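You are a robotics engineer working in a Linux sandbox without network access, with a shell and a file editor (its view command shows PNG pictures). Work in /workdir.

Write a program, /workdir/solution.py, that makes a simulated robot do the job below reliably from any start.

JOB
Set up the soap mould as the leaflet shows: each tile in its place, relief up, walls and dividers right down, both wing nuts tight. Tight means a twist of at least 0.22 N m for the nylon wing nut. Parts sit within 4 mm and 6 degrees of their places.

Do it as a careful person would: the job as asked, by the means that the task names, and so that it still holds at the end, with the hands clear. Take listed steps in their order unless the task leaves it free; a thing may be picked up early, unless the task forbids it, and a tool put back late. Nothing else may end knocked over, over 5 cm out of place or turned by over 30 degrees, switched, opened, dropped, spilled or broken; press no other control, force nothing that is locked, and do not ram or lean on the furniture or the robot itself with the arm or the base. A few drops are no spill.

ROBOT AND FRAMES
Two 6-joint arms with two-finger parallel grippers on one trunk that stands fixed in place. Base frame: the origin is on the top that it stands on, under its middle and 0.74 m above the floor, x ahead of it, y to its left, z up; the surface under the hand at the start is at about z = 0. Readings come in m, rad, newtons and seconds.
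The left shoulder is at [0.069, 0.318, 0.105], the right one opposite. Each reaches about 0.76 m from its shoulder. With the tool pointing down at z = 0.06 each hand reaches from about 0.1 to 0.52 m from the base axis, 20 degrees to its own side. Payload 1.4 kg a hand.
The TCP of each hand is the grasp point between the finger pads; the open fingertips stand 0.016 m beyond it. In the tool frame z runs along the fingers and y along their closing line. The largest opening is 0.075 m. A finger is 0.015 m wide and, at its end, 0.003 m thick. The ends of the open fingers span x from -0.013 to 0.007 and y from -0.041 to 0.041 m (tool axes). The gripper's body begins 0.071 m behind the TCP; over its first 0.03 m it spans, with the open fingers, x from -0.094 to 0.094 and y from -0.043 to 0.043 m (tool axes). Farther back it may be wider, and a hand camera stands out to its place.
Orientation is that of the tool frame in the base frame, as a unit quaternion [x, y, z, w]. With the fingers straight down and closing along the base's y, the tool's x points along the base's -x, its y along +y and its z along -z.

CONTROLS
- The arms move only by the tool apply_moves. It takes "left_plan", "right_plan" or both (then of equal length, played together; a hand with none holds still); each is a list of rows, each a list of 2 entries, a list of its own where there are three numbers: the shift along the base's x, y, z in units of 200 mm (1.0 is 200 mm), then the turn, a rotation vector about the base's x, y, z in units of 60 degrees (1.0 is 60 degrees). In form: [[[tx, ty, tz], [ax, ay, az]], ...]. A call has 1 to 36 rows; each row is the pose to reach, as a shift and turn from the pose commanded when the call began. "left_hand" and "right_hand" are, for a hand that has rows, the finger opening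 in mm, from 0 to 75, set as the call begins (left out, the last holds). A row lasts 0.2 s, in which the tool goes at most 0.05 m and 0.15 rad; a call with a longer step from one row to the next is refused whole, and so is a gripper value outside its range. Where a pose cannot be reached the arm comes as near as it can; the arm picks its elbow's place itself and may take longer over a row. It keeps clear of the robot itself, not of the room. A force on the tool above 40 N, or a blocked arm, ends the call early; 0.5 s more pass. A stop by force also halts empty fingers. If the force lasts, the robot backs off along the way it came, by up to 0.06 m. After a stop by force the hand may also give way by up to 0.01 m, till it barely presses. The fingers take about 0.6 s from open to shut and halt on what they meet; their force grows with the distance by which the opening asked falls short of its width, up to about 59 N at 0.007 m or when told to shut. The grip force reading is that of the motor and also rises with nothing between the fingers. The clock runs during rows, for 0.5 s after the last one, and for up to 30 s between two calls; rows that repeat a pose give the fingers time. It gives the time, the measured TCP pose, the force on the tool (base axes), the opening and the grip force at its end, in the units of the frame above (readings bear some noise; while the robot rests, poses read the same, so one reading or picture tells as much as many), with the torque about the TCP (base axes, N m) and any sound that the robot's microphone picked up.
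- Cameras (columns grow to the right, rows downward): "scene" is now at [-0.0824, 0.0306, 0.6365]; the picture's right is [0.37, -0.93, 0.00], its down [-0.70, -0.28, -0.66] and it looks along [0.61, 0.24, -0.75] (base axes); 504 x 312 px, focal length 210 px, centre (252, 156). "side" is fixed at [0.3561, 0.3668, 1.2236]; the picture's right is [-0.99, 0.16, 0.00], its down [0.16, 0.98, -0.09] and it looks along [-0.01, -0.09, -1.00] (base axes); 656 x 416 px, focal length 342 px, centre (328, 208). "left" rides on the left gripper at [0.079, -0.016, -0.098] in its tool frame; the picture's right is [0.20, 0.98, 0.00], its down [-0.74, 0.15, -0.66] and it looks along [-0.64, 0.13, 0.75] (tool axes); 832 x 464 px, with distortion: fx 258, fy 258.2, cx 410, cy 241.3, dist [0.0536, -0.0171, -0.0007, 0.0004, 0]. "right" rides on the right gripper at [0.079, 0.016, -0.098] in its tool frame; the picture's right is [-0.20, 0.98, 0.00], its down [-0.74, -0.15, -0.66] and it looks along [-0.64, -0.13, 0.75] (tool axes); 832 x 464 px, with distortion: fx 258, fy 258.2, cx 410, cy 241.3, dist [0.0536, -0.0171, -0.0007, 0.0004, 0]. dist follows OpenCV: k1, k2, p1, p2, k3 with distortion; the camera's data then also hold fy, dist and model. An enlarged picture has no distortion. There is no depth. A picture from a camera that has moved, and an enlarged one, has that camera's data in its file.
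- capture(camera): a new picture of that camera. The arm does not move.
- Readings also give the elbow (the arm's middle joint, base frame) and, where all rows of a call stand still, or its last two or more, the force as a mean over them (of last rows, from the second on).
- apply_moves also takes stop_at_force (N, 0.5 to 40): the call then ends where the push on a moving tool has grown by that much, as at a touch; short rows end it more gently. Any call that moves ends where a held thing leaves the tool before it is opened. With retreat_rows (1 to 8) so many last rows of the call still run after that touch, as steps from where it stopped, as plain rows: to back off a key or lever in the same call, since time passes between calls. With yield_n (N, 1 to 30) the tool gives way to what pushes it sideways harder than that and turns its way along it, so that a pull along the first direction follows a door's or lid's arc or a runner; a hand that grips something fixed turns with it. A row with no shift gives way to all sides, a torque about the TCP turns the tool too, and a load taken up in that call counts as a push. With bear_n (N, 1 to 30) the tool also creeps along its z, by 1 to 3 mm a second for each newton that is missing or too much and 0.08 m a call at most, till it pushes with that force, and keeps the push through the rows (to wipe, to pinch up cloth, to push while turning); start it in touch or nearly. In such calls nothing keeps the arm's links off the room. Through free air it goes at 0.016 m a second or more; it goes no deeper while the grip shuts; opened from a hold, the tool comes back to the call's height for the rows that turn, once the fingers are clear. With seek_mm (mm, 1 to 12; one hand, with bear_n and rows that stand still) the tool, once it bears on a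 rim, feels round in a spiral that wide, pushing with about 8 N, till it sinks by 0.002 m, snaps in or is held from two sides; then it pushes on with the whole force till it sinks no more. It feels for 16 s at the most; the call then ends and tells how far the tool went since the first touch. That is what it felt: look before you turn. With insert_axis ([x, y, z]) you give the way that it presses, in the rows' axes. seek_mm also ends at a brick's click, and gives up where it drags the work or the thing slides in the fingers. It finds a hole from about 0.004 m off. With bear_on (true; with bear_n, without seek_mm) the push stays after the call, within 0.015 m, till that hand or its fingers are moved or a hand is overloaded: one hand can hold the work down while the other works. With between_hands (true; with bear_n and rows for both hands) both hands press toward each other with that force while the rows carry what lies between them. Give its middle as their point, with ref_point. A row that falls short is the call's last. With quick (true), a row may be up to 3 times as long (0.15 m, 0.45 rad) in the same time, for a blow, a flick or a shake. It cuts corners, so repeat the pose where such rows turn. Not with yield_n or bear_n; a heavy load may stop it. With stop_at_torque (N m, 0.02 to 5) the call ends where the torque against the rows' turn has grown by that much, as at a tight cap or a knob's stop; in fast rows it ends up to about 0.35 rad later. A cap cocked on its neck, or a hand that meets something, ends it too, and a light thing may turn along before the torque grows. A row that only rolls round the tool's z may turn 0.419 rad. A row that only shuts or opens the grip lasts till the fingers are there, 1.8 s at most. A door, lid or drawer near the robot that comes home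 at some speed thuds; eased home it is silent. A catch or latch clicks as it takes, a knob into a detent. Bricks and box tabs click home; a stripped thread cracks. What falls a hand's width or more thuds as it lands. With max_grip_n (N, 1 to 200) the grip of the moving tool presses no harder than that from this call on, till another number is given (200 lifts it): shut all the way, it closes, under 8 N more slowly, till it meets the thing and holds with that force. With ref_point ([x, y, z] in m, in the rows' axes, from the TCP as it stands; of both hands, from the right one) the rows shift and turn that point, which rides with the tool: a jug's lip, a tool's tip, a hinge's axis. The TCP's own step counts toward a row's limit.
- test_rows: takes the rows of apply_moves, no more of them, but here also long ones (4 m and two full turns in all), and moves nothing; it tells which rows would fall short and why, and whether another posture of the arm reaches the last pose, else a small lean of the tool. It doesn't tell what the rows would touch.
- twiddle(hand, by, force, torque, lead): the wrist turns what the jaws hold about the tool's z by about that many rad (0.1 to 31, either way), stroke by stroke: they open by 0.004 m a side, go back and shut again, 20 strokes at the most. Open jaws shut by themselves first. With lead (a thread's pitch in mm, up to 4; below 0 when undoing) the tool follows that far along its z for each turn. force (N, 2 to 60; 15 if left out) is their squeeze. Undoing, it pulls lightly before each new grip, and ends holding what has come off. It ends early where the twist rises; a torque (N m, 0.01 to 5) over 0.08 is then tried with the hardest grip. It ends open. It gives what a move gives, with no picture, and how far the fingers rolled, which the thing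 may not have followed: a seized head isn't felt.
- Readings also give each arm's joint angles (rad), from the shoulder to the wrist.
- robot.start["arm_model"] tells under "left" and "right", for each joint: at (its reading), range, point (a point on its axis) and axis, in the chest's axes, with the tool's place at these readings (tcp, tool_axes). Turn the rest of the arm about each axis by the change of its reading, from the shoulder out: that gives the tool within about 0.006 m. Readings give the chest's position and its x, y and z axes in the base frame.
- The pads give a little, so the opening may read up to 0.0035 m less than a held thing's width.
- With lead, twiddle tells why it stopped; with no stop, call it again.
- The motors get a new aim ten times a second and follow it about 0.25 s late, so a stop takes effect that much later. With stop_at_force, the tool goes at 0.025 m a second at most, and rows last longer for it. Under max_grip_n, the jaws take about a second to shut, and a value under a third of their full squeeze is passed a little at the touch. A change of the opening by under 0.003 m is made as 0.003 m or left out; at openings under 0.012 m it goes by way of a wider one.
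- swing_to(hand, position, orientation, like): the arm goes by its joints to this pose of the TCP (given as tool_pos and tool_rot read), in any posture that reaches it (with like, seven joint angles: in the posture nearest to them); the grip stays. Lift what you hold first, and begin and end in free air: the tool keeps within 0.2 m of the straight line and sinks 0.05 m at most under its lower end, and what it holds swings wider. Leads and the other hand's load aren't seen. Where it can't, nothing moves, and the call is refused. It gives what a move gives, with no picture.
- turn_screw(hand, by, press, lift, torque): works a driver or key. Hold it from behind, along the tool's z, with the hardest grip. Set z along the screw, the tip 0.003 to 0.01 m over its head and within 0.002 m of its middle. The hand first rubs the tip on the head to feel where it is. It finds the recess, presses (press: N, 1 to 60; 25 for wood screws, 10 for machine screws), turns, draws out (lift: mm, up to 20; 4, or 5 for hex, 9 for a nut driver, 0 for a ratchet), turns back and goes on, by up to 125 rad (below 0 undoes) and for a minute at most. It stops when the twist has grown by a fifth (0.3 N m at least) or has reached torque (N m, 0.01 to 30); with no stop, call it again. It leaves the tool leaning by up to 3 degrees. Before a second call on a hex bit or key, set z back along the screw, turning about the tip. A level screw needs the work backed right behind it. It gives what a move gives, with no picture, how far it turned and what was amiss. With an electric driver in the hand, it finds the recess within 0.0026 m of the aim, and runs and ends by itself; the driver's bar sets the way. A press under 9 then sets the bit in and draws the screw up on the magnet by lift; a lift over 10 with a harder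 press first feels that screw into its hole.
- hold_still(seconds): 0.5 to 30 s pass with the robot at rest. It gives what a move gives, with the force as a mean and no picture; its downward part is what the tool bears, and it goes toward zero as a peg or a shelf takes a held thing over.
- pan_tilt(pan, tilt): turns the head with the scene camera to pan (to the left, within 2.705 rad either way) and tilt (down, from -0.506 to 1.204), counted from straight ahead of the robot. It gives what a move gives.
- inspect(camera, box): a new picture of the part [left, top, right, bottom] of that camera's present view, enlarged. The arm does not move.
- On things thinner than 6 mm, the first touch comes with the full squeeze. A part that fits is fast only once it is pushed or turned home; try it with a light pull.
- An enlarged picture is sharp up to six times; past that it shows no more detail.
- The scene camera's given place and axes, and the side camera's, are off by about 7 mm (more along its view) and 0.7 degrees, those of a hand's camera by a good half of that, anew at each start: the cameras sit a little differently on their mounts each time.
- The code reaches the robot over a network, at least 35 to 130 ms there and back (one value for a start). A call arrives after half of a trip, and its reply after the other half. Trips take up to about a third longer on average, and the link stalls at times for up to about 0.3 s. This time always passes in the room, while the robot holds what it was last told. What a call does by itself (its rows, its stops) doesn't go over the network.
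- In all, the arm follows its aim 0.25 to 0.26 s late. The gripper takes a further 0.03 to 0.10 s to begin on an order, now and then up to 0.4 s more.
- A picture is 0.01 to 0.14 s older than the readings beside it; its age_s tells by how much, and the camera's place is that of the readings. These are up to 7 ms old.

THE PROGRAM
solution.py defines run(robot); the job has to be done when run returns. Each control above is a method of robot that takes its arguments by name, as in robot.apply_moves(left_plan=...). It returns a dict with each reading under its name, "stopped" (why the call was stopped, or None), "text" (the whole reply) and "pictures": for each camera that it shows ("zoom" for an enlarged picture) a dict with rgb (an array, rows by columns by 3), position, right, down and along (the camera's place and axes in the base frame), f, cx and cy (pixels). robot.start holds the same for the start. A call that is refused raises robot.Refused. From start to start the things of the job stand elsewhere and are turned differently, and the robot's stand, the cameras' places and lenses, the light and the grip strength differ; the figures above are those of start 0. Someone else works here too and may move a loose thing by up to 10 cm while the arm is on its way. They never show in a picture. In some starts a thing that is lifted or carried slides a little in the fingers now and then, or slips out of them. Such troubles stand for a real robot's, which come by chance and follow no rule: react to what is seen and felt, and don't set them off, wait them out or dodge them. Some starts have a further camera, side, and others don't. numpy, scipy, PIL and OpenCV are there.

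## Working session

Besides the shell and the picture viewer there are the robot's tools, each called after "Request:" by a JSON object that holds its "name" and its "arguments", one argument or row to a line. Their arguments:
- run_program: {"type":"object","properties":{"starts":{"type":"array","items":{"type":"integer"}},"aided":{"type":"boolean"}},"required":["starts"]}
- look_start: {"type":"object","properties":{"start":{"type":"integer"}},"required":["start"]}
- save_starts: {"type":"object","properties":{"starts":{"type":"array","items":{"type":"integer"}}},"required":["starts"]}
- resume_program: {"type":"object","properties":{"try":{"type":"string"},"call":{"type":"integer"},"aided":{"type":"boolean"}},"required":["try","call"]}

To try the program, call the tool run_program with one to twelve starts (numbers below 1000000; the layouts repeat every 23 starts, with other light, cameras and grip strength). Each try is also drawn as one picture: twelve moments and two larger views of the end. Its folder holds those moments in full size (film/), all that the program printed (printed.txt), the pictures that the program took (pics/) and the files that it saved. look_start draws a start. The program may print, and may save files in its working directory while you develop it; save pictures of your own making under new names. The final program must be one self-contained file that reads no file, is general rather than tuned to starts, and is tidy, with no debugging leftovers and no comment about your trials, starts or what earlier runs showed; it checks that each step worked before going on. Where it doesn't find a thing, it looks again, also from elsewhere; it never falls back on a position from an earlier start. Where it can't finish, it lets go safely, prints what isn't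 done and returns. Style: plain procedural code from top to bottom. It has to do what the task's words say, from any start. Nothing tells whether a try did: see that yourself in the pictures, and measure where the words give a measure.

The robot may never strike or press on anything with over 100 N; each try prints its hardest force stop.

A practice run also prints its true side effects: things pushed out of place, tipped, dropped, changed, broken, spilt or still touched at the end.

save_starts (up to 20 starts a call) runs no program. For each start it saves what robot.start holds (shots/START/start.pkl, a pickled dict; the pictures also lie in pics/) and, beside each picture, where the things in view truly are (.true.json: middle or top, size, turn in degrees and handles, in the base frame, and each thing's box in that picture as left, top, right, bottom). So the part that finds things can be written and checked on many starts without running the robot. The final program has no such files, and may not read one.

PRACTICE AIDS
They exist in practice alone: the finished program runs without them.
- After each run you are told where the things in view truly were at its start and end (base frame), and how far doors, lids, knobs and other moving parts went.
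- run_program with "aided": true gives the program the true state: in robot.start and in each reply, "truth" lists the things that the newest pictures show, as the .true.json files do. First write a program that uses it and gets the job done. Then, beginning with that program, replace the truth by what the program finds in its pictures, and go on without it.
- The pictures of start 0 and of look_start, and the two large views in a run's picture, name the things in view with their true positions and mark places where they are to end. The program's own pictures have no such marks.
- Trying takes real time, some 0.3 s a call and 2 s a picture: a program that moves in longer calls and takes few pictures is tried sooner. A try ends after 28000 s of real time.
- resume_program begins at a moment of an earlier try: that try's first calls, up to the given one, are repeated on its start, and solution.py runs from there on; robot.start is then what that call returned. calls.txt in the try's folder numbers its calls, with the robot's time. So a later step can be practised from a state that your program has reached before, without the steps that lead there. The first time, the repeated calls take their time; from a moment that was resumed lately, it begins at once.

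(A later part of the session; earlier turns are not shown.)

```bash
cd /workdir; cat src/7_calibration* src/7z_fallen*
```

```text
# ---------------------------------------------------------------- calibrating the arms and cameras on the parts

FINGERTIP = np.array([0.0, 0.0, 0.016])


def fingertips_seen(job, arm):
    """Where the point between the fingertips lies for the hand's camera, or None if the fingers show badly."""
    views = []
    for width in (0.02, 0.075):
        set_jaws(job, arm, width)
        view = look(job, arm, apply(tool(job, arm), np.array(cuboid(-30, 15, -55, 55, -20, 25)) / 1000))
        view["only here"] = [("hand", FINGERS[k], shift(0, k * opening(job, arm) / 2, 0)) for k in (-1, 1)]
        views.append(dict(view, body="camera", mount=np.eye(4)))
    nominal = job["nominal mount"][arm]
    poses = search(views, [], {"hand": np.eye(4), "camera": nominal}, ["camera"], {"hand"}, 3.5, 0.1)
    result = fit(views, [], poses, [prior("camera", None, nominal, 4, 0.2)], {"hand"}, (5, 3, 2), 2.0)
    return apply(inv(result["poses"]["camera"]), FINGERTIP) if result["share"]["hand"] > 0.7 else None


def viewpoints(job, arm, centres, count, chosen=()):
    """Adds joint angles, as unlike as may be, at which the hand looks at one of the centres from a safe height."""
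    rng, chosen, n = np.random.default_rng(job["setbacks"]), list(chosen), 800
    centre = rng.choice(centres, n) + [0, 0, 0.02]
    bearing = np.arctan2(*(centre - arm_foot(arm)).T[1::-1])
    R = rz(bearing) @ ry(-rng.uniform(-0.2, 0.9, n)) @ rx(rng.uniform(-0.45, 0.45, n)) @ rz(rng.uniform(-1.2, 1.2, n)) @ DOWN
    tools = pose(R, centre - R[:, :, 2] * rng.uniform(0.14, 0.21, (n, 1)))
    q, margin = joints_for(job, arm, tools)
    room = np.minimum(clearance(tools, hand_balls(arm, 0.075), obstacles(job)), room_for_arm(job, arm, q, obstacles(job)))
    q = q[(margin > 0.1) & (tools[:, 2, 3] > 0.14) & (room > 0.035)]
    while len(q) and len(chosen) < count:
        gaps = norm((q[:, None] - chosen) * [3, 2, 2, 1, 1, 0.6]).min(1) if chosen else -norm(q - q.mean(0))
        chosen.append(q[gaps.argmax()])
    return chosen


def landmarks(job):
    return {name for name in job["poses"] if job["kind"][name] != "nut"}


def total_share(result, names):
    return sum(result["share"][name] * result["count"][name] for name in names) / (sum(result["count"][name] for name in names) + 10)


def landmark_view(job, arm, mm, degrees):
    """A whole picture from the hand, with the hand's pose fitted to the parts in it; None if that fails."""
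    view = kept(job, view_of(job, arm, enlarged(job, arm, (0, 0) + job["lens"][arm]["rgb"].shape[1::-1])))
    body, scene, poses = view["body"], bench_scene(job), poses_with(job, [view])
    for spread in (1, 2, 0.5, 3):
        start = search([view], scene, poses, [body], landmarks(job), spread * mm, spread * degrees, frame=view["pose"] @ shift(0, 0, 0.1))
        result = fit([view], scene, start, [prior(body, None, start[body], 10, 2)], landmarks(job), (8, 5, 3), 5.0)
        if total_share(result, landmarks(job)) > 0.55:
            return dict(view, pose=result["poses"][body], covariance=result["covariance"][body], maps={})
    return None


def adjust(job, views):
    """Fits the parts and the views' cameras to one another."""
    poses, names = poses_with(job, views), landmarks(job)
    priors = [prior(view["body"], None, view["pose"], 6, 0.6) for view in views] + [belief(job, name, poses) for name in names]
    result = fit(views, bench_scene(job), poses, priors, names, (6, 4, 3, 2), 6.0)
    job["poses"].update({name: result["poses"][name] for name in names})
    start = result["poses"]
    for view in views:
        alone = fit([view], bench_scene(job), start, [prior(view["body"], None, start[view["body"]], 10, 2)], names, (2,), 6.0)
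        view.update(pose=alone["poses"][view["body"]], covariance=alone["covariance"][view["body"]])


def solve_calibration(job, source, views, fingertips=None):
    """Finds how an arm or the head stands, how its joints misread and how its camera sits. Gives each view's misfit."""
    views = [view for view in views if view["source"] == source]
    sigma = np.r_[0.015, 0.015, 0.004, 0.012, 0.02, 0.02, np.full(6, 0.03), np.repeat([0.007, 0.012] if source == "head" else [0.004, 0.005], 3)]
    floor = np.diag(np.repeat([0.0007, 0.003], 3) ** 2)
    weights = [np.linalg.cholesky(inv(4 * view["covariance"] + floor)).T for view in views]

    def residuals(x):
        stand, joint_error, mount = (x * sigma).reshape(3, 6)
        job["stand"][source], job["mount"][source] = nudged(np.eye(4), stand), nudged(job["nominal mount"][source], mount)
        job["calibration"][source] = job["joint_error"][source] = joint_error
        misfits = []
        for view, weight in zip(views, weights):
            T = job["stand"][source] @ view["reading"] if source == "head" else tool_for(job, source, view["reading"])
            misfits.append(weight @ offset(T @ job["mount"][source] @ inv(view["mount"]), view["pose"]))
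        if fingertips is not None:
            misfits.append((apply(job["mount"][source], fingertips) - FINGERTIP) / 0.0003)
        return np.concatenate(misfits + [x])

    best = least_squares(residuals, np.zeros(len(sigma)), loss="soft_l1", f_scale=2, max_nfev=25).x
    return norm(residuals(best)[:6 * len(views)].reshape(-1, 6))


def calibrate(job, views):
    """Has each hand look at the parts from several sides, and works out the errors of the arms and the head."""
    fingertips = dict.fromkeys(ARMS)
    for arm in ARMS:
        rest(job, arm)
        fingertips[arm], count = fingertips_seen(job, arm), 0
        solve_calibration(job, arm, views, fingertips[arm])
        centres = [job["poses"][name][:3, 3] for name in sorted(landmarks(job))]
        for q in viewpoints(job, arm, centres, 9, viewpoints(job, arm, [job["poses"]["base"][:3, 3]], 4)):
            travel(job, arm, q)
            if fingertips[arm] is None:
                fingertips[arm] = fingertips_seen(job, arm)
            view = landmark_view(job, arm, *((4, 0.7) if count else (12, 2.0)))
            if view:
                views, count = views + [view], count + 1
                solve_calibration(job, arm, views, fingertips[arm])
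        if count < 4:
            raise Setback(f"the {arm} hand's camera does not find the parts")
    adjust(job, views)
    for source in ARMS + ["head"]:
        if np.median(solve_calibration(job, source, views, fingertips.get(source))) > 5:
            raise Setback(f"the pictures from the {source} camera do not agree")
    job["calibrated"] = True

# ---------------------------------------------------------------- finding a part that has fallen or been moved

def face_points(kind):
    """Points spread over the faces of a part's bulk, and for each the outward normal times the area that it stands for."""
    low, high = SHAPES[kind]["boxes"][0] if kind == "cleat" else SHAPES[kind]["box"] * ([0.9, 0.6, 0.9] if kind == "nut" else 1)
    counts = np.clip(np.round((high - low) / np.cbrt(np.prod(high - low)) * 3.5), 1, 16).astype(int)
    points, areas = [], []
    for axis in range(3):
        for sign, side in ((-1, low), (1, high)):
            steps = [side[k:k + 1] if k == axis else low[k] + (np.arange(n) + 0.5) / n * (high - low)[k] for k, n in enumerate(counts)]
            points.append(np.stack(np.meshgrid(*steps), -1).reshape(-1, 3))
            areas += [sign * np.eye(3)[axis] * np.prod(np.delete((high - low) / counts, axis))] * len(points[-1])
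    return np.vstack(points), np.array(areas)


def relief_map(job):
    """The height of the known things over the bench, in cells of 2 mm."""
    xy = np.stack(np.meshgrid(*[np.arange(low, high, 0.002) for low, high in BENCH.T], indexing="ij"), -1)
    placed = [(name, solid, job["poses"][name]) for name, solid, _ in bench_scene(job) if job["poses"][name][2, 3] < 0.12]
    depth = cast(np.array([0, 0, 8.0]), np.c_[xy.reshape(-1, 2) / 8, -np.ones(xy.size // 2)], placed)[0]
    return np.maximum(8 - depth, 0).reshape(xy.shape[:2]).astype(np.float32)


def evidence(job, view, kind):
    """For every second pixel: whether it speaks for (1) or against (-1) the part showing there, and the depth of the known things."""
    m, camera = SHAPES[kind]["material"][0], camera_of(view)
    poses, own = poses_with(job, [view]), view["material"][::2, ::2] == SHAPES[kind]["material"][0]
    rays = rays_of(view, camera, np.argwhere(np.ones_like(own))[:, ::-1] * 2.0)
    depth, material, _ = cast(camera[:3, 3], rays, [(name, solid, poses[name] @ local) for name, solid, local in bench_scene(job)])
    known = cv2.dilate((material == m).reshape(own.shape).astype(np.uint8), np.ones((3, 3))) > 0
    points = camera[:3, 3] + rays * np.minimum(depth, 2)[:, None] / np.where(material == 0, 1.1, 1)[:, None]
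    on_bench = (free_of_clutter(job["clutter"], points[:, :2]) > 0).reshape(own.shape)
    value = np.where(own, 1.0 * (~known & on_bench), -1) * ~silhouettes(job, view, view["only here"])[::2, ::2]
    return np.dstack([cv2.GaussianBlur(value.astype(np.float32), (0, 0), 1), depth.reshape(own.shape)]).astype(np.float32)


def tumbled(job, views, kind, near=None):
    """Likely poses for a part that may lie anyhow, on the bench or on other things, judged by the materials in the views."""
    rng, heights = np.random.default_rng(job["setbacks"]), relief_map(job)
    (points, areas), rim = face_points(kind), SHAPES[kind]["points"]
    points, feet = points - middle(kind), np.vstack([rim[::len(rim) // 150 + 1], points]) - middle(kind)
    maps, radius, seeds = [evidence(job, view, kind) for view in views], norm(feet).max(), []
    for view, values in zip(views, maps):
        camera = camera_of(view)
        rays = rays_of(view, camera, np.argwhere(values[..., 0] > 0.6)[:, ::-1] * 2.0)
        xy = camera[:2, 3] + rays[:, :2] * (rng.uniform(0, 0.07, (len(rays), 1)) - camera[2, 3]) / np.minimum(rays[:, 2:], -0.01)
        seeds.append(xy if near is None else xy[norm(xy - near[:2]) < radius + 0.06])
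    if not sum(len(xy) for xy in seeds):
        return []

    def weigh(R, xy):
        turned_feet = feet @ R.transpose(0, 2, 1)
        gaps = turned_feet[..., 2] - sample(heights, (turned_feet[..., :2] + xy[:, None] - BENCH[0])[..., ::-1] / 0.002)
        centre = np.c_[xy, -gaps.min(1)]
        tipping = np.max([np.where(turned_feet @ way > -0.003, gaps, 1).min(1) for way in rz(np.arange(8) * np.pi / 4)[:, 0]], 0) + centre[:, 2]
        world, facing, score = points @ R.transpose(0, 2, 1) + centre[:, None], areas @ R.transpose(0, 2, 1), 0
        for view, values in zip(views, maps):
            camera = camera_of(view)
            rays = world - camera[:3, 3]
            seen = rays @ camera[:3, :3]
            uv = project(view, seen)
            value, depth = np.moveaxis(sample(values, uv / 2), -1, 0)
            shown = ((uv > 0) & (uv < view["size"])).all(2) & (seen[..., 2] < depth + 0.003)
            score += (value * shown * np.maximum(-(facing * rays).sum(2), 0) / norm(rays)).sum(1)
        return score / len(views) / (norm(areas).sum() / 4) - 15 * tipping, centre

    n, faces = 6000, np.array([rx(k * np.pi / 2) for k in range(2)] + [ry(np.pi / 2)])
    R = rz(rng.uniform(0, 2 * np.pi, n)) @ rx(rng.normal(size=n) * rng.choice([0, 0.15, 0.5], n)) @ rz(rng.uniform(0, 2 * np.pi, n))
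    R, xy = R @ rng.choice(faces, n), rng.choice(np.vstack(seeds), n) + rng.normal(size=(n, 2)) * 0.15 * radius
    score, centre = (np.concatenate(column) for column in zip(*[weigh(R[k:k + 1000], xy[k:k + 1000]) for k in range(0, n, 1000)]))
    for count, size in zip((60, 50, 40, 30, 24, 18, 12, 10, 8, 6, 5), np.geomspace(0.012, 0.0012, 11)):
        keep, extent = [], np.abs(R) @ np.ptp(SHAPES[kind]["box"], axis=0)
        for k in np.argsort(-score)[:1500]:
            if len(keep) < count and (norm(centre[keep] - centre[k]) + norm(extent[keep] - extent[k])).min(initial=1) > 0.25 * radius:
                keep.append(k)
        steps = rng.normal(size=(len(keep), 1200 // count, 5)) * size * rng.choice([0, 0.5, 1.5], (len(keep), 1200 // count, 5))
        steps[:, 0] = 0
        turns = rot((steps[..., 2:] / np.maximum(norm(np.cross(feet[:, None], np.eye(3))).max(0), 0.02)).reshape(-1, 3))
        R, xy = np.repeat(R[keep], 1200 // count, 0) @ turns, (centre[keep, None, :2] + steps[..., :2]).reshape(-1, 2)
        score, centre = weigh(R, xy)
        best = score.reshape(len(keep), -1).argmax(1) + np.arange(len(keep)) * (1200 // count)
        R, score, centre = R[best], score[best], centre[best]
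    return [pose(R[k], centre[k] - R[k] @ middle(kind)) for k in np.argsort(-score) if score[k] > 0.5 * score.max()]


def best_guess(job, views, name, guesses):
    """Fits each guess at a missing part's pose to the views. Gives how well the best one shows, and its pose."""
    kind = job["kind"][name]
    scene, poses = bench_scene(job) + [(name, SHAPES[kind], np.eye(4))], poses_with(job, views)
    best, degrees = (0, None), np.degrees(0.003 / np.maximum(np.ptp(SHAPES[kind]["box"], axis=0)[[[1, 2], [0, 2], [0, 1]]].max(1) / 2, 0.02))
    for T in guesses + [T @ flipped(kind) for T in guesses if kind in ("cleat", "nut")]:
        start = search(views, scene, dict(poses, **{name: T}), [name], {name}, 3, degrees, T @ pose(p=middle(kind)))
        start[name] = right_way_round(views, scene, start, name, kind)
        result = fit(views, scene, start, [prior(name, None, start[name], 5, 5)], {name}, (5, 3, 3), 3.0)
        merit = shows(job, result, name) * min(result["count"][name] / 60, 1) ** 0.3
        if merit > best[0]:
            best = merit, result["poses"][name]
    return best


def close_views(job, centre):
    """Pictures of a place from the nearer hand, taken from two sides and fitted to the known parts."""
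    views = []
    for arm in sorted(ARMS, key=lambda arm: norm(centre - arm_foot(arm))):
        for q in [] if views or holds(job, arm) else viewpoints(job, arm, [centre], 3)[1:]:
            travel(job, arm, q, 0.075)
            view = kept(job, look(job, arm, centre + corners_of(np.array([[-0.12, -0.12, 0], [0.12, 0.12, 0.04]]))))
            result = fit([view], bench_scene(job), poses_with(job, [view]), [prior(view["body"], None, view["pose"], 1, 0.2)], landmarks(job), (5, 3))
            views.append(with_materials(job, dict(view, pose=result["poses"][view["body"]])))
    return views


def track_down(job, name, views, guesses):
    """Looks for a part however it lies: first in the head's views, then from close by. Says whether it was found."""
    kind, last = job["kind"][name], job["last seen"].get(name, job["poses"]["base"])
    job["poses"].pop(name, None)
    merit, T = best_guess(job, views, name, guesses + tumbled(job, views, kind))
    places = [apply(last, middle(kind)), last[:3, 3] + np.random.default_rng(job["setbacks"]).normal(size=3) * 0.1]
    if merit > 0.45:
        guesses = [T] + guesses
        places = [apply(T, middle(kind))] + [place for place in places if norm((place - apply(T, middle(kind)))[:2]) > 0.05]
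    for place in places:
        close = close_views(job, place * [1, 1, 0])
        closer, U = best_guess(job, close, name, guesses + tumbled(job, close, kind, place)) if close else (0, None)
        if closer > 0.6 or merit > 0.8:
            job["poses"][name] = U if closer > 0.6 else T
            return True
    return False
```

```bash
cd /workdir; cat src/8_handling* src/9_nuts*
```

```text
# ---------------------------------------------------------------- taking and placing

def yaw_spread(kind, mm):
    return np.degrees(mm / 1000 / norm(SHAPES[kind]["box"][1, :2]))


def sight(job, arm, name):
    """Fits a part that is about to be taken, and where the hand truly is, to a picture from that hand."""
    kind = job["kind"][name]
    view = look(job, arm, outline(job, name, margin=0.012))
    scene, before = scene_now(job)
    frame, roll = pose(rz(heading(before[name])), before[name][:3, 3]), 12 if lies_flat(kind, before[name]) else 0.3
    for mm in (3, 1.5, 8):
        if job["held"]:
            poses = search([view], scene, before, [name], {name}, mm, 0.7 * mm)
            lying = prior(name, None, poses[name], 4, 3)
        else:
            poses = search([view], scene, before, [name], {name}, (mm, mm, 1), (0.3, roll, yaw_spread(kind, mm * 0.7)), frame)
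            poses[name] = right_way_round([view], scene, poses, name, kind)
            rise = apply(before[name], middle(kind))[2] - apply(poses[name], middle(kind))[2]
            lying = belief(job, name, dict(poses, **{name: shift(0, 0, rise) @ poses[name]}))
        result = fit([view], scene, poses, [belief(job, arm, poses), lying], {name})
        if shows(job, result, name) > (0.45 if kind in job["failed"] else 0.6):
            return adopt(job, result, [name], arm)
    if not job["held"]:
        job["doubted"].add(name)
    raise Setback(f"the {kind} is not where it was seen")


def grip(job, name, grasp):
    """Brings the open fingers around a part that has just been sighted, and shuts them on it."""
    kind, arm, T = job["kind"][name], grasp["arm"], job["poses"][name]
    target = as_gripped(kind, T) @ grasp["tool"]
    if lies_flat(kind, T) or outline(job, name)[:, 2].max() < 0.008:
        line_up(job, arm, shift(0, 0, 0.008) @ target, target[None, :3, 3], 0.001)
        lower(job, arm, shift(0, 0, -0.004) @ target)
    else:
        near = target @ shift(0, 0, -0.02)
        line_up(job, arm, near, near[None, :3, 3], 0.0012, target[:3, 2])
        reach(job, arm, target, step=0.006, stop_at_force=18)
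        for _ in range(2):
            error = offset(target, tool(job, arm))[:3]
            if max(abs(error[2]), abs(error @ target[:3, 2])) > 0.0015:
                reach(job, arm, target, step=0.006, stop_at_force=18)
    if norm(offset(target, tool(job, arm))[:3]) > 0.005:
        raise Setback(f"the fingers do not get around the {kind}")
    set_jaws(job, arm, 0)
    width, rough = opening(job, arm), grasp["index"] is None
    if width < 0.001 or not (rough or -0.005 < width - grasp["width"] < 0.002):
        raise Setback(f"the fingers shut to {width * 1000:.1f} mm on the {kind}")
    slip = offset(inv(tool(job, arm)) @ target, np.eye(4)) * [1, 0, 1, 0, 1, 0]
    in_hand = inv(tool(job, arm)) @ T if rough else nudged(np.eye(4), slip) @ inv(grasp["tool"])
    job["held"] = dict(grasp, name=name, in_hand=in_hand, checked=False, setbacks=0, **{"least opening": max(width - 0.008, width / 3) * (0.15 if rough else 1)})


def pick(job, plan):
    """Takes the part and lifts it. Gives False if it lies so differently that a new plan is needed."""
    name, grasp = plan["name"], plan["grasp"]
    kind, arm, planned = job["kind"][name], grasp["arm"], job["poses"][name]
    target = as_gripped(kind, planned) @ grasp["tool"]
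    travel_to(job, arm, target @ BACK_OFF, jaws_for(arm, target, grasp["width"], obstacles(job, [name])))
    sight(job, arm, name)
    if apart(kind, planned, job["poses"][name]) > 0.008:
        return False
    job["doubted"].add(name)
    grip(job, name, grasp)
    job["doubted"].remove(name)
    lift = 0.03
    if on_mould(job, name):
        lift = np.clip(STUD_TOP / 1000 - outline(job, name)[:, 2].min(), lift, ENTRY[kind] + 0.01 + lift * (kind in TILES + ("nut",)))
    stopped = glide(job, arm, [shift(0, 0, lift) @ tool(job, arm)], step=0.01)
    if stopped:
        raise Setback(f"lifting the {kind} was stopped: {stopped}")
    return True


def on_mould(job, name):
    """Whether some of a part lies over the mould's base."""
    points = apply(inv(job["poses"]["base"]) @ job["poses"][name], SHAPES[job["kind"][name]]["points"])
    return (np.abs(points[:, :2]) < SHAPES["base"]["box"][1, :2] - 0.003).all(1).any()


def hand_over(job, plan):
    """Holds the part out, has the other hand take it, and lets go."""
    name, given, grasp = plan["name"], job["held"], plan["next grasp"]
    giver, taker, back = given["arm"], grasp["arm"], shift(0, 0, -HAND_OVER_BACK)
    travel_to(job, giver, plan["goal"] @ inv(given["in_hand"]))
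    travel_to(job, taker, job["poses"][name] @ grasp["tool"] @ back, grasp["width"] + HAND_OVER_GAP)
    sight(job, taker, name)
    grip(job, name, grasp)
    set_jaws(job, giver, given["width"] + HAND_OVER_GAP)
    glide(job, giver, [aim(job, giver) @ back], step=0.008)
    rest(job, giver)


def locate(job, arm, name, goal):
    """Fits the hand, the mould and a part that is held or has just been put down to pictures from the hand and the head."""
    held = job["held"] is not None
    scene, before = scene_now(job)
    points = np.vstack([outline(job, name, goal, 0.012), outline(job, name, before[name])])
    face(job, np.vstack([outline(job, "base"), points]))
    along = (points - goal[:3, 3]) @ goal[:3, 0]
    groups = [points[along < 0], points[along > 0]] if np.ptp(along) > 0.2 else [points]
    views = [look(job, arm, points)] + [look(job, "head", group) for group in groups]
    if job["kind"][name] == "nut":
        views.append(look(job, arm, outline(job, "base")))
    scene, before = scene_now(job)
    bodies = [other for other in mould(job) if other != name] + [name]
    priors = [belief(job, body, before) for body in [arm, "head"] + bodies]
    for spread in (0, 1, 3, 6):
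        poses = before
        if spread:
            poses = search(views[:1], scene, poses, [arm] + [name] * held, set(bodies[:-1]), 1.5 * spread, 0.2 * spread, frame=goal)
            poses = search(views, scene, poses, [name], {name}, np.multiply(spread, (2, 0.3, 2) if held else 1.5),
                           np.multiply(spread, (0.5, 2.5, 0.5) if held else 1.5), frame=poses[arm] if held else None)
        result = fit(views, scene, poses, priors, set(bodies))
        if min(shows(job, result, name), total_share(result, bodies[:-1])) > (0.55 if spread else 0.7):
            adopt(job, result, bodies, arm)
            return
    raise Setback(f"the {job['kind'][name]} or the mould is not where it should be")


def placed_of(job, kind):
    return [job["poses"][name] for name in job["placed"] if job["kind"][name] == kind]


def aimed(job, goal, kind):
    """The pose on the base for a part that goes to goal, allowing for how the grooves and slots that take it truly stand."""
    if kind not in DIVIDERS:
        return goal
    to_goal = inv(goal)
    if kind == "long divider":
        ends = np.array([apply(to_goal @ T, (-0.0125, 0, 0.04)) for T in placed_of(job, "block")])
        along = np.clip(np.mean([(to_goal @ T)[0, 3] for T in placed_of(job, "wall")]) - ends[:, 0].mean(), -0.0005, 0.0005) + ends[:, 0].mean()
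    else:
        def nearest(T, y):
            return min(apply(to_goal @ T, [(k * GROOVE_X / 1000, y, 0.04) for k in (-1, 1)]), key=lambda p: abs(p[1]))
        slot = nearest(placed_of(job, "long divider")[0], 0)
        ends, along = np.array([nearest(T, -0.0045) for T in placed_of(job, "wall")] + [slot]), slot[0]
    slope, across = np.polyfit(ends[:, 0], ends[:, 1], 1)
    return goal @ pose(rz(slope), (along, across, 0))


def scrub(job, arm, kind, size):
    """Rubs the held part to and fro, along and across itself, while it bears lightly on what it has caught on."""
    centre, t = aim(job, arm), np.arange(1, 37) / 36
    axes, half = (centre @ job["held"]["in_hand"])[:3, :3], SHAPES[kind]["box"][1, :2]
    long, short = axes[:, half.argmax()], axes[:, half.argmin()]
    waves = size * np.minimum(4 * np.minimum(t, 1 - t), 1)[:, None] * np.sin(2 * np.pi * np.outer(t, (3, 4, 2.5)))
    rows = [nudged(centre, np.r_[a * long + b * short, 0, 0, 0.5 * c / max(half.max(), 0.08)]) for a, b, c in waves]
    play(job, arm, joints_for(job, arm, np.array(rows))[0])


def let_go(job):
    """Opens the fingers and draws them back along their length."""
    held = job["held"]
    name, arm = held["name"], held["arm"]
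    T = tool(job, arm)
    job["poses"][name], job["held"] = T @ held["in_hand"], None
    job["doubted"].add(name)
    set_jaws(job, arm, jaws_for(arm, T, held["width"], obstacles(job, [name])))
    glide(job, arm, [aim(job, arm) @ BACK_OFF], step=0.008)


def misfit(kind, T, goal):
    """How far a part's corners lie beside, and above, where they would be at the goal."""
    corners = corners_of(SHAPES[kind]["box"])
    gap = apply(T, corners) - apply(nearest_alike(kind, goal, T), corners)
    return norm(gap[:, :2]).max(), gap[:, 2].max()


def next_stop(kind, top):
    """The height at which to look whether the part has got past the next edge."""
    ahead = [height for height in CATCHES[kind] if top > height - 0.0045]
    return max(min(ahead[0], top) - 0.006, 0) if ahead and kind != "wall" else 0


def work_in(job, arm, name, on_base):
    """Brings the held part from over its seat right down into it, edge by edge, and tries again where it catches."""
    kind, rng = job["kind"][name], np.random.default_rng(job["setbacks"])
    stop, trim, misses, unsure = None, None, 0, True
    while misses < 10:
        if unsure:
            locate(job, arm, name, job["poses"]["base"] @ on_base)
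            job["held"]["checked"] = True
        goal = aimed(job, job["poses"]["base"] @ on_base, kind)
        target, T = goal @ inv(job["held"]["in_hand"]), tool(job, arm) @ job["held"]["in_hand"]
        top = misfit(kind, T, goal)[1]
        beside = stop is not None and norm(offset(T, goal)[:2]) > (0.003 if kind == "nut" else 0.006)
        caught = beside or (stop is not None and top > stop + 0.004)
        if stop == 0 and not caught:
            return
        misses += caught
        if caught and misses % 2 and not beside:
            scrub(job, arm, kind, 0.003 if kind == "nut" else 0.006)
        else:
            if caught or stop is None:
                lift = 0.008 + beside * max(ENTRY[kind] - top, 0)
                top = ENTRY[kind] + 0.004 if beside else top
                over = shift(0, 0, min(top + 0.002, ENTRY[kind]) + 0.004)
                target = pose(p=np.r_[rng.normal(size=2) * 0.0006 * (misses > 2), 0]) @ target
                if caught:
                    glide(job, arm, [nudged(shift(0, 0, lift) @ tool(job, arm), trim)], step=0.006)
                on_stud = kind in ("block", "cleat", "nut") and top > ENTRY[kind] - 0.004
                feet = apply(over @ goal, corners_of(SHAPES[kind]["box"] * [1, 1, 0]) * (not on_stud))
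                line_up(job, arm, over @ target, feet, 0.0005 if kind in DIVIDERS + ("nut",) else 0.0008, trim=trim)
                trim = lag(job, arm)
            stop = next_stop(kind, top)
        above = lower(job, arm, shift(0, 0, stop - 0.002 * (stop == 0)) @ target, press=2.5 if kind == "nut" else 4)
        unsure = above > 0.003 + 0.002 * (stop == 0) or kind in DIVIDERS + ("wall", "nut")
    raise Setback(f"the {kind} does not go in")


def push_outward(job, arm, out):
    """Eases a wall off the floor and sets it down against the base's rim, to leave room for the end blocks. Says whether it is down."""
    seated = tool(job, arm)
    eased = nudged(shift(0, 0, 0.003) @ seated, job["hanging"]["lag"])
    glide(job, arm, [eased, pose(p=0.005 * out) @ eased], step=0.003)
    return lower(job, arm, pose(p=0.001 * out - [0, 0, 0.001]) @ seated) < 0.0035


def put_in(job, plan):
    name, arm, seat = plan["name"], plan["grasp"]["arm"], plan["seat"]
    kind, on_base = job["kind"][name], inv(job["poses"]["base"]) @ plan["goal"]
    travel_to(job, arm, shift(0, 0, ENTRY[kind] + 0.018) @ plan["goal"] @ inv(job["held"]["in_hand"]))
    work_in(job, arm, name, on_base)
    if kind == "wall" and not push_outward(job, arm, job["poses"]["base"][:3, :3] @ seat[:3, 1]):
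        work_in(job, arm, name, on_base)
    ease_off(job, arm)
    let_go(job)
    job["placed"][name], job["poses"][name] = seat, job["poses"]["base"] @ on_base
    if kind != "nut":
        locate(job, arm, name, job["poses"][name])
        if not sits_in(job, name, seat):
            raise Setback(f"the {kind} is not right down in its place")
    job["doubted"].remove(name)
    job["failed"].pop(kind, None)


def sits_in(job, name, seat):
    kind, T = job["kind"][name], inv(job["poses"]["base"]) @ job["poses"][name]
    if kind == "nut":
        return norm(offset(T, seat)[:2]) < 0.003 and T[2, 2] > 0.98 and -0.008 < T[2, 3] - seat[2, 3] < 0.003
    beside, above = misfit(kind, T, seat)
    return beside < 0.0035 and above < 0.0025


def put_down(job, plan):
    """Stands the held part on the bench, to take it again in another way."""
    name, arm = plan["name"], plan["grasp"]["arm"]
    target = plan["goal"] @ inv(job["held"]["in_hand"])
    travel_to(job, arm, shift(0, 0, 0.025) @ target)
    line_up(job, arm, shift(0, 0, 0.012) @ target, target[None, :3, 3], 0.002)
    lower(job, arm, shift(0, 0, -0.002) @ target, press=2.5)
    ease_off(job, arm)
    let_go(job)
    job["poses"][name] = levelled(job["kind"][name], job["poses"][name])[0]
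    if "rough" not in plan:
        job["doubted"].remove(name)

# ---------------------------------------------------------------- screwing a nut down

# Half open, the fingers straddle the nut's hub and push both wings round; wide open, they clear the wings.
STRADDLE, CLEAR_OF_WINGS = 0.019, 0.056
TIGHT = 0.36


def stroke_poses(stroke, yaws):
    R = stroke["lean"] @ rz(yaws) @ DOWN
    return pose(R, stroke["centre"] - R @ [-0.002, -0.0015, 0.016])


def plan_stroke(job, name):
    """The arm, its lean and its first heading for half a turn to the right about the nut's stud."""
    around, yaws, options = obstacles(job, [name]), np.arange(72) * np.pi / 36, []
    centre = apply(job["poses"]["base"], np.r_[job["placed"][name][:2, 3], (CLEAT_TOP + 9) / 1000])
    for arm in ARMS:
        for lean in [np.zeros(3)] + [rz(way * np.pi / 4) @ [size, 0, 0] for size in (0.07, 0.14, 0.2) for way in range(8)]:
            stroke = {"arm": arm, "centre": centre, "lean": rot(lean), "trim": np.zeros(6), "idle": [0.08], "snug": False}
            tools = stroke_poses(stroke, yaws)
            q, margin = joints_for(job, arm, tools)
            room = np.minimum(clearance(tools, hand_balls(arm, CLEAR_OF_WINGS), around), room_for_arm(job, arm, q, around))
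            worst = np.min([np.roll(np.minimum(margin, 20 * room), k) for k in range(-1, 38)], 0)
            options.append((min(worst.max(), 0.14) - 0.25 * norm(lean), dict(stroke, first=yaws[worst.argmax()])))
    merit, stroke = max(options, key=lambda option: option[0])
    if merit < -0.03:
        raise Setback("no hand has room to turn the wing nut")
    return stroke


def stroke_yaw(job, stroke):
    """The hand's present heading, counted on from the middle of the stroke."""
    middle_yaw = stroke["first"] - np.pi / 2
    return middle_yaw + heading(rz(-middle_yaw) @ stroke["lean"].T @ aim(job, stroke["arm"])[:3, :3] @ DOWN)


def sweep(job, stroke, yaw, jaws=None, **options):
    """Turns the hand about the stud to a heading, once the jaws are as asked."""
    arm, start = stroke["arm"], stroke_yaw(job, stroke)
    tools = pose(p=stroke["trim"][:3]) @ stroke_poses(stroke, np.linspace(start, yaw, int(abs(yaw - start) / 0.13) + 2))
    path = list(joints_for(job, arm, tools)[0])
    return play(job, arm, path[:1] * (0 if jaws is None else 4) + path[1:], jaws, **options)


def read_nut(job, arm, name):
    """Fits where the hand is, and how far the nut has turned and sunk on its stud. Gives its height over the cleat."""
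    view = look(job, arm, outline(job, name, margin=0.02))
    scene, before = scene_now(job)
    others = [other for other in mould(job) if other != name]
    priors = [prior(arm, None, before[arm], 3, 0.5)] + [belief(job, other, before) for other in others[1:]]
    for spread in (0, 3):
        poses = search([view], scene, before, [arm], set(others), spread, 0.2, frame=before[name]) if spread else before
        poses = fit([view], scene, poses, priors, set(others))["poses"]
        poses = search([view], scene, poses, [name], {name}, (0.3, 0.3, 1.5), (0.5, 0.5, 15 + 15 * spread))
        result = fit([view], scene, poses, priors + [belief(job, name, poses)], set(others + [name]))
        if min(shows(job, result, name), total_share(result, others)) > 0.55:
            adopt(job, result, others + [name], arm)
            return (inv(job["poses"]["base"]) @ job["poses"][name])[2, 3] - CLEAT_TOP / 1000
    return None


def turn_nut(job, stroke):
    """Takes the nut round to the stroke's end, in small steps once it is snug. Gives True as soon as it is tight."""
    arm, last, jaws = stroke["arm"], stroke["first"] - np.pi, STRADDLE
    for _ in range(35):
        if stroke["snug"]:
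            stopped = sweep(job, stroke, max(stroke_yaw(job, stroke) - 0.12 * (jaws is None), last), jaws)
        else:
            stopped = sweep(job, stroke, last, jaws, stop_at_torque=0.2)
        torque, jaws = job["now"][arm + "_wrist_torque"][2], None
        twist = torque - np.median(stroke["idle"])
        if twist > TIGHT and (job["now"][arm + "_finger_force"] > 6 or twist > TIGHT + 0.2):
            return True
        if stroke_yaw(job, stroke) < last + 0.02:
            break
        stroke["snug"] |= "torque" in (stopped or "")
    stroke["snug"] = twist > 0.13
    stroke["idle"] += [torque] * (not stroke["snug"])
    return False


def screw_down(job, name):
    """Turns a nut that sits on its stud, half a turn at a time, till it is tight on the cleat."""
    stroke = plan_stroke(job, name)
    arm, first = stroke["arm"], stroke["first"]
    start = stroke_poses(stroke, first - np.pi / 2)
    travel_to(job, arm, shift(0, 0, 0.03) @ start, CLEAR_OF_WINGS)
    job["doubted"].add(name)
    if read_nut(job, arm, name) is None:
        raise Setback("the wing nut is not seen on its stud")
    line_up(job, arm, start, stroke["centre"][None], 0.0015)
    stroke["trim"] = lag(job, arm)
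    heights, tight = [], False
    for _ in range(32):
        heights.append(read_nut(job, arm, name))
        if heights[-3:] == [None] * 3:
            raise Setback("the wing nut is not seen on its stud")
        if tight:
            break
        behind = (heading(job["poses"][name]) - first) % np.pi
        sweep(job, stroke, first if behind < 0.78 else first + behind - np.pi)
        stroke["trim"] = (stroke["trim"] + lag(job, arm)) / 2
        tight = turn_nut(job, stroke)
        job["poses"][name] = pose(rz(heading(tool(job, arm)) + 0.56), job["poses"][name][:3, 3])
        set_jaws(job, arm, CLEAR_OF_WINGS)
    move_by(job, arm, z=0.04)
    if not tight or (heights[-1] or 0) > 0.0012:
        raise Setback("the wing nut does not go down to the cleat")
    job["tight"].add(name)
    job["doubted"].remove(name)
```

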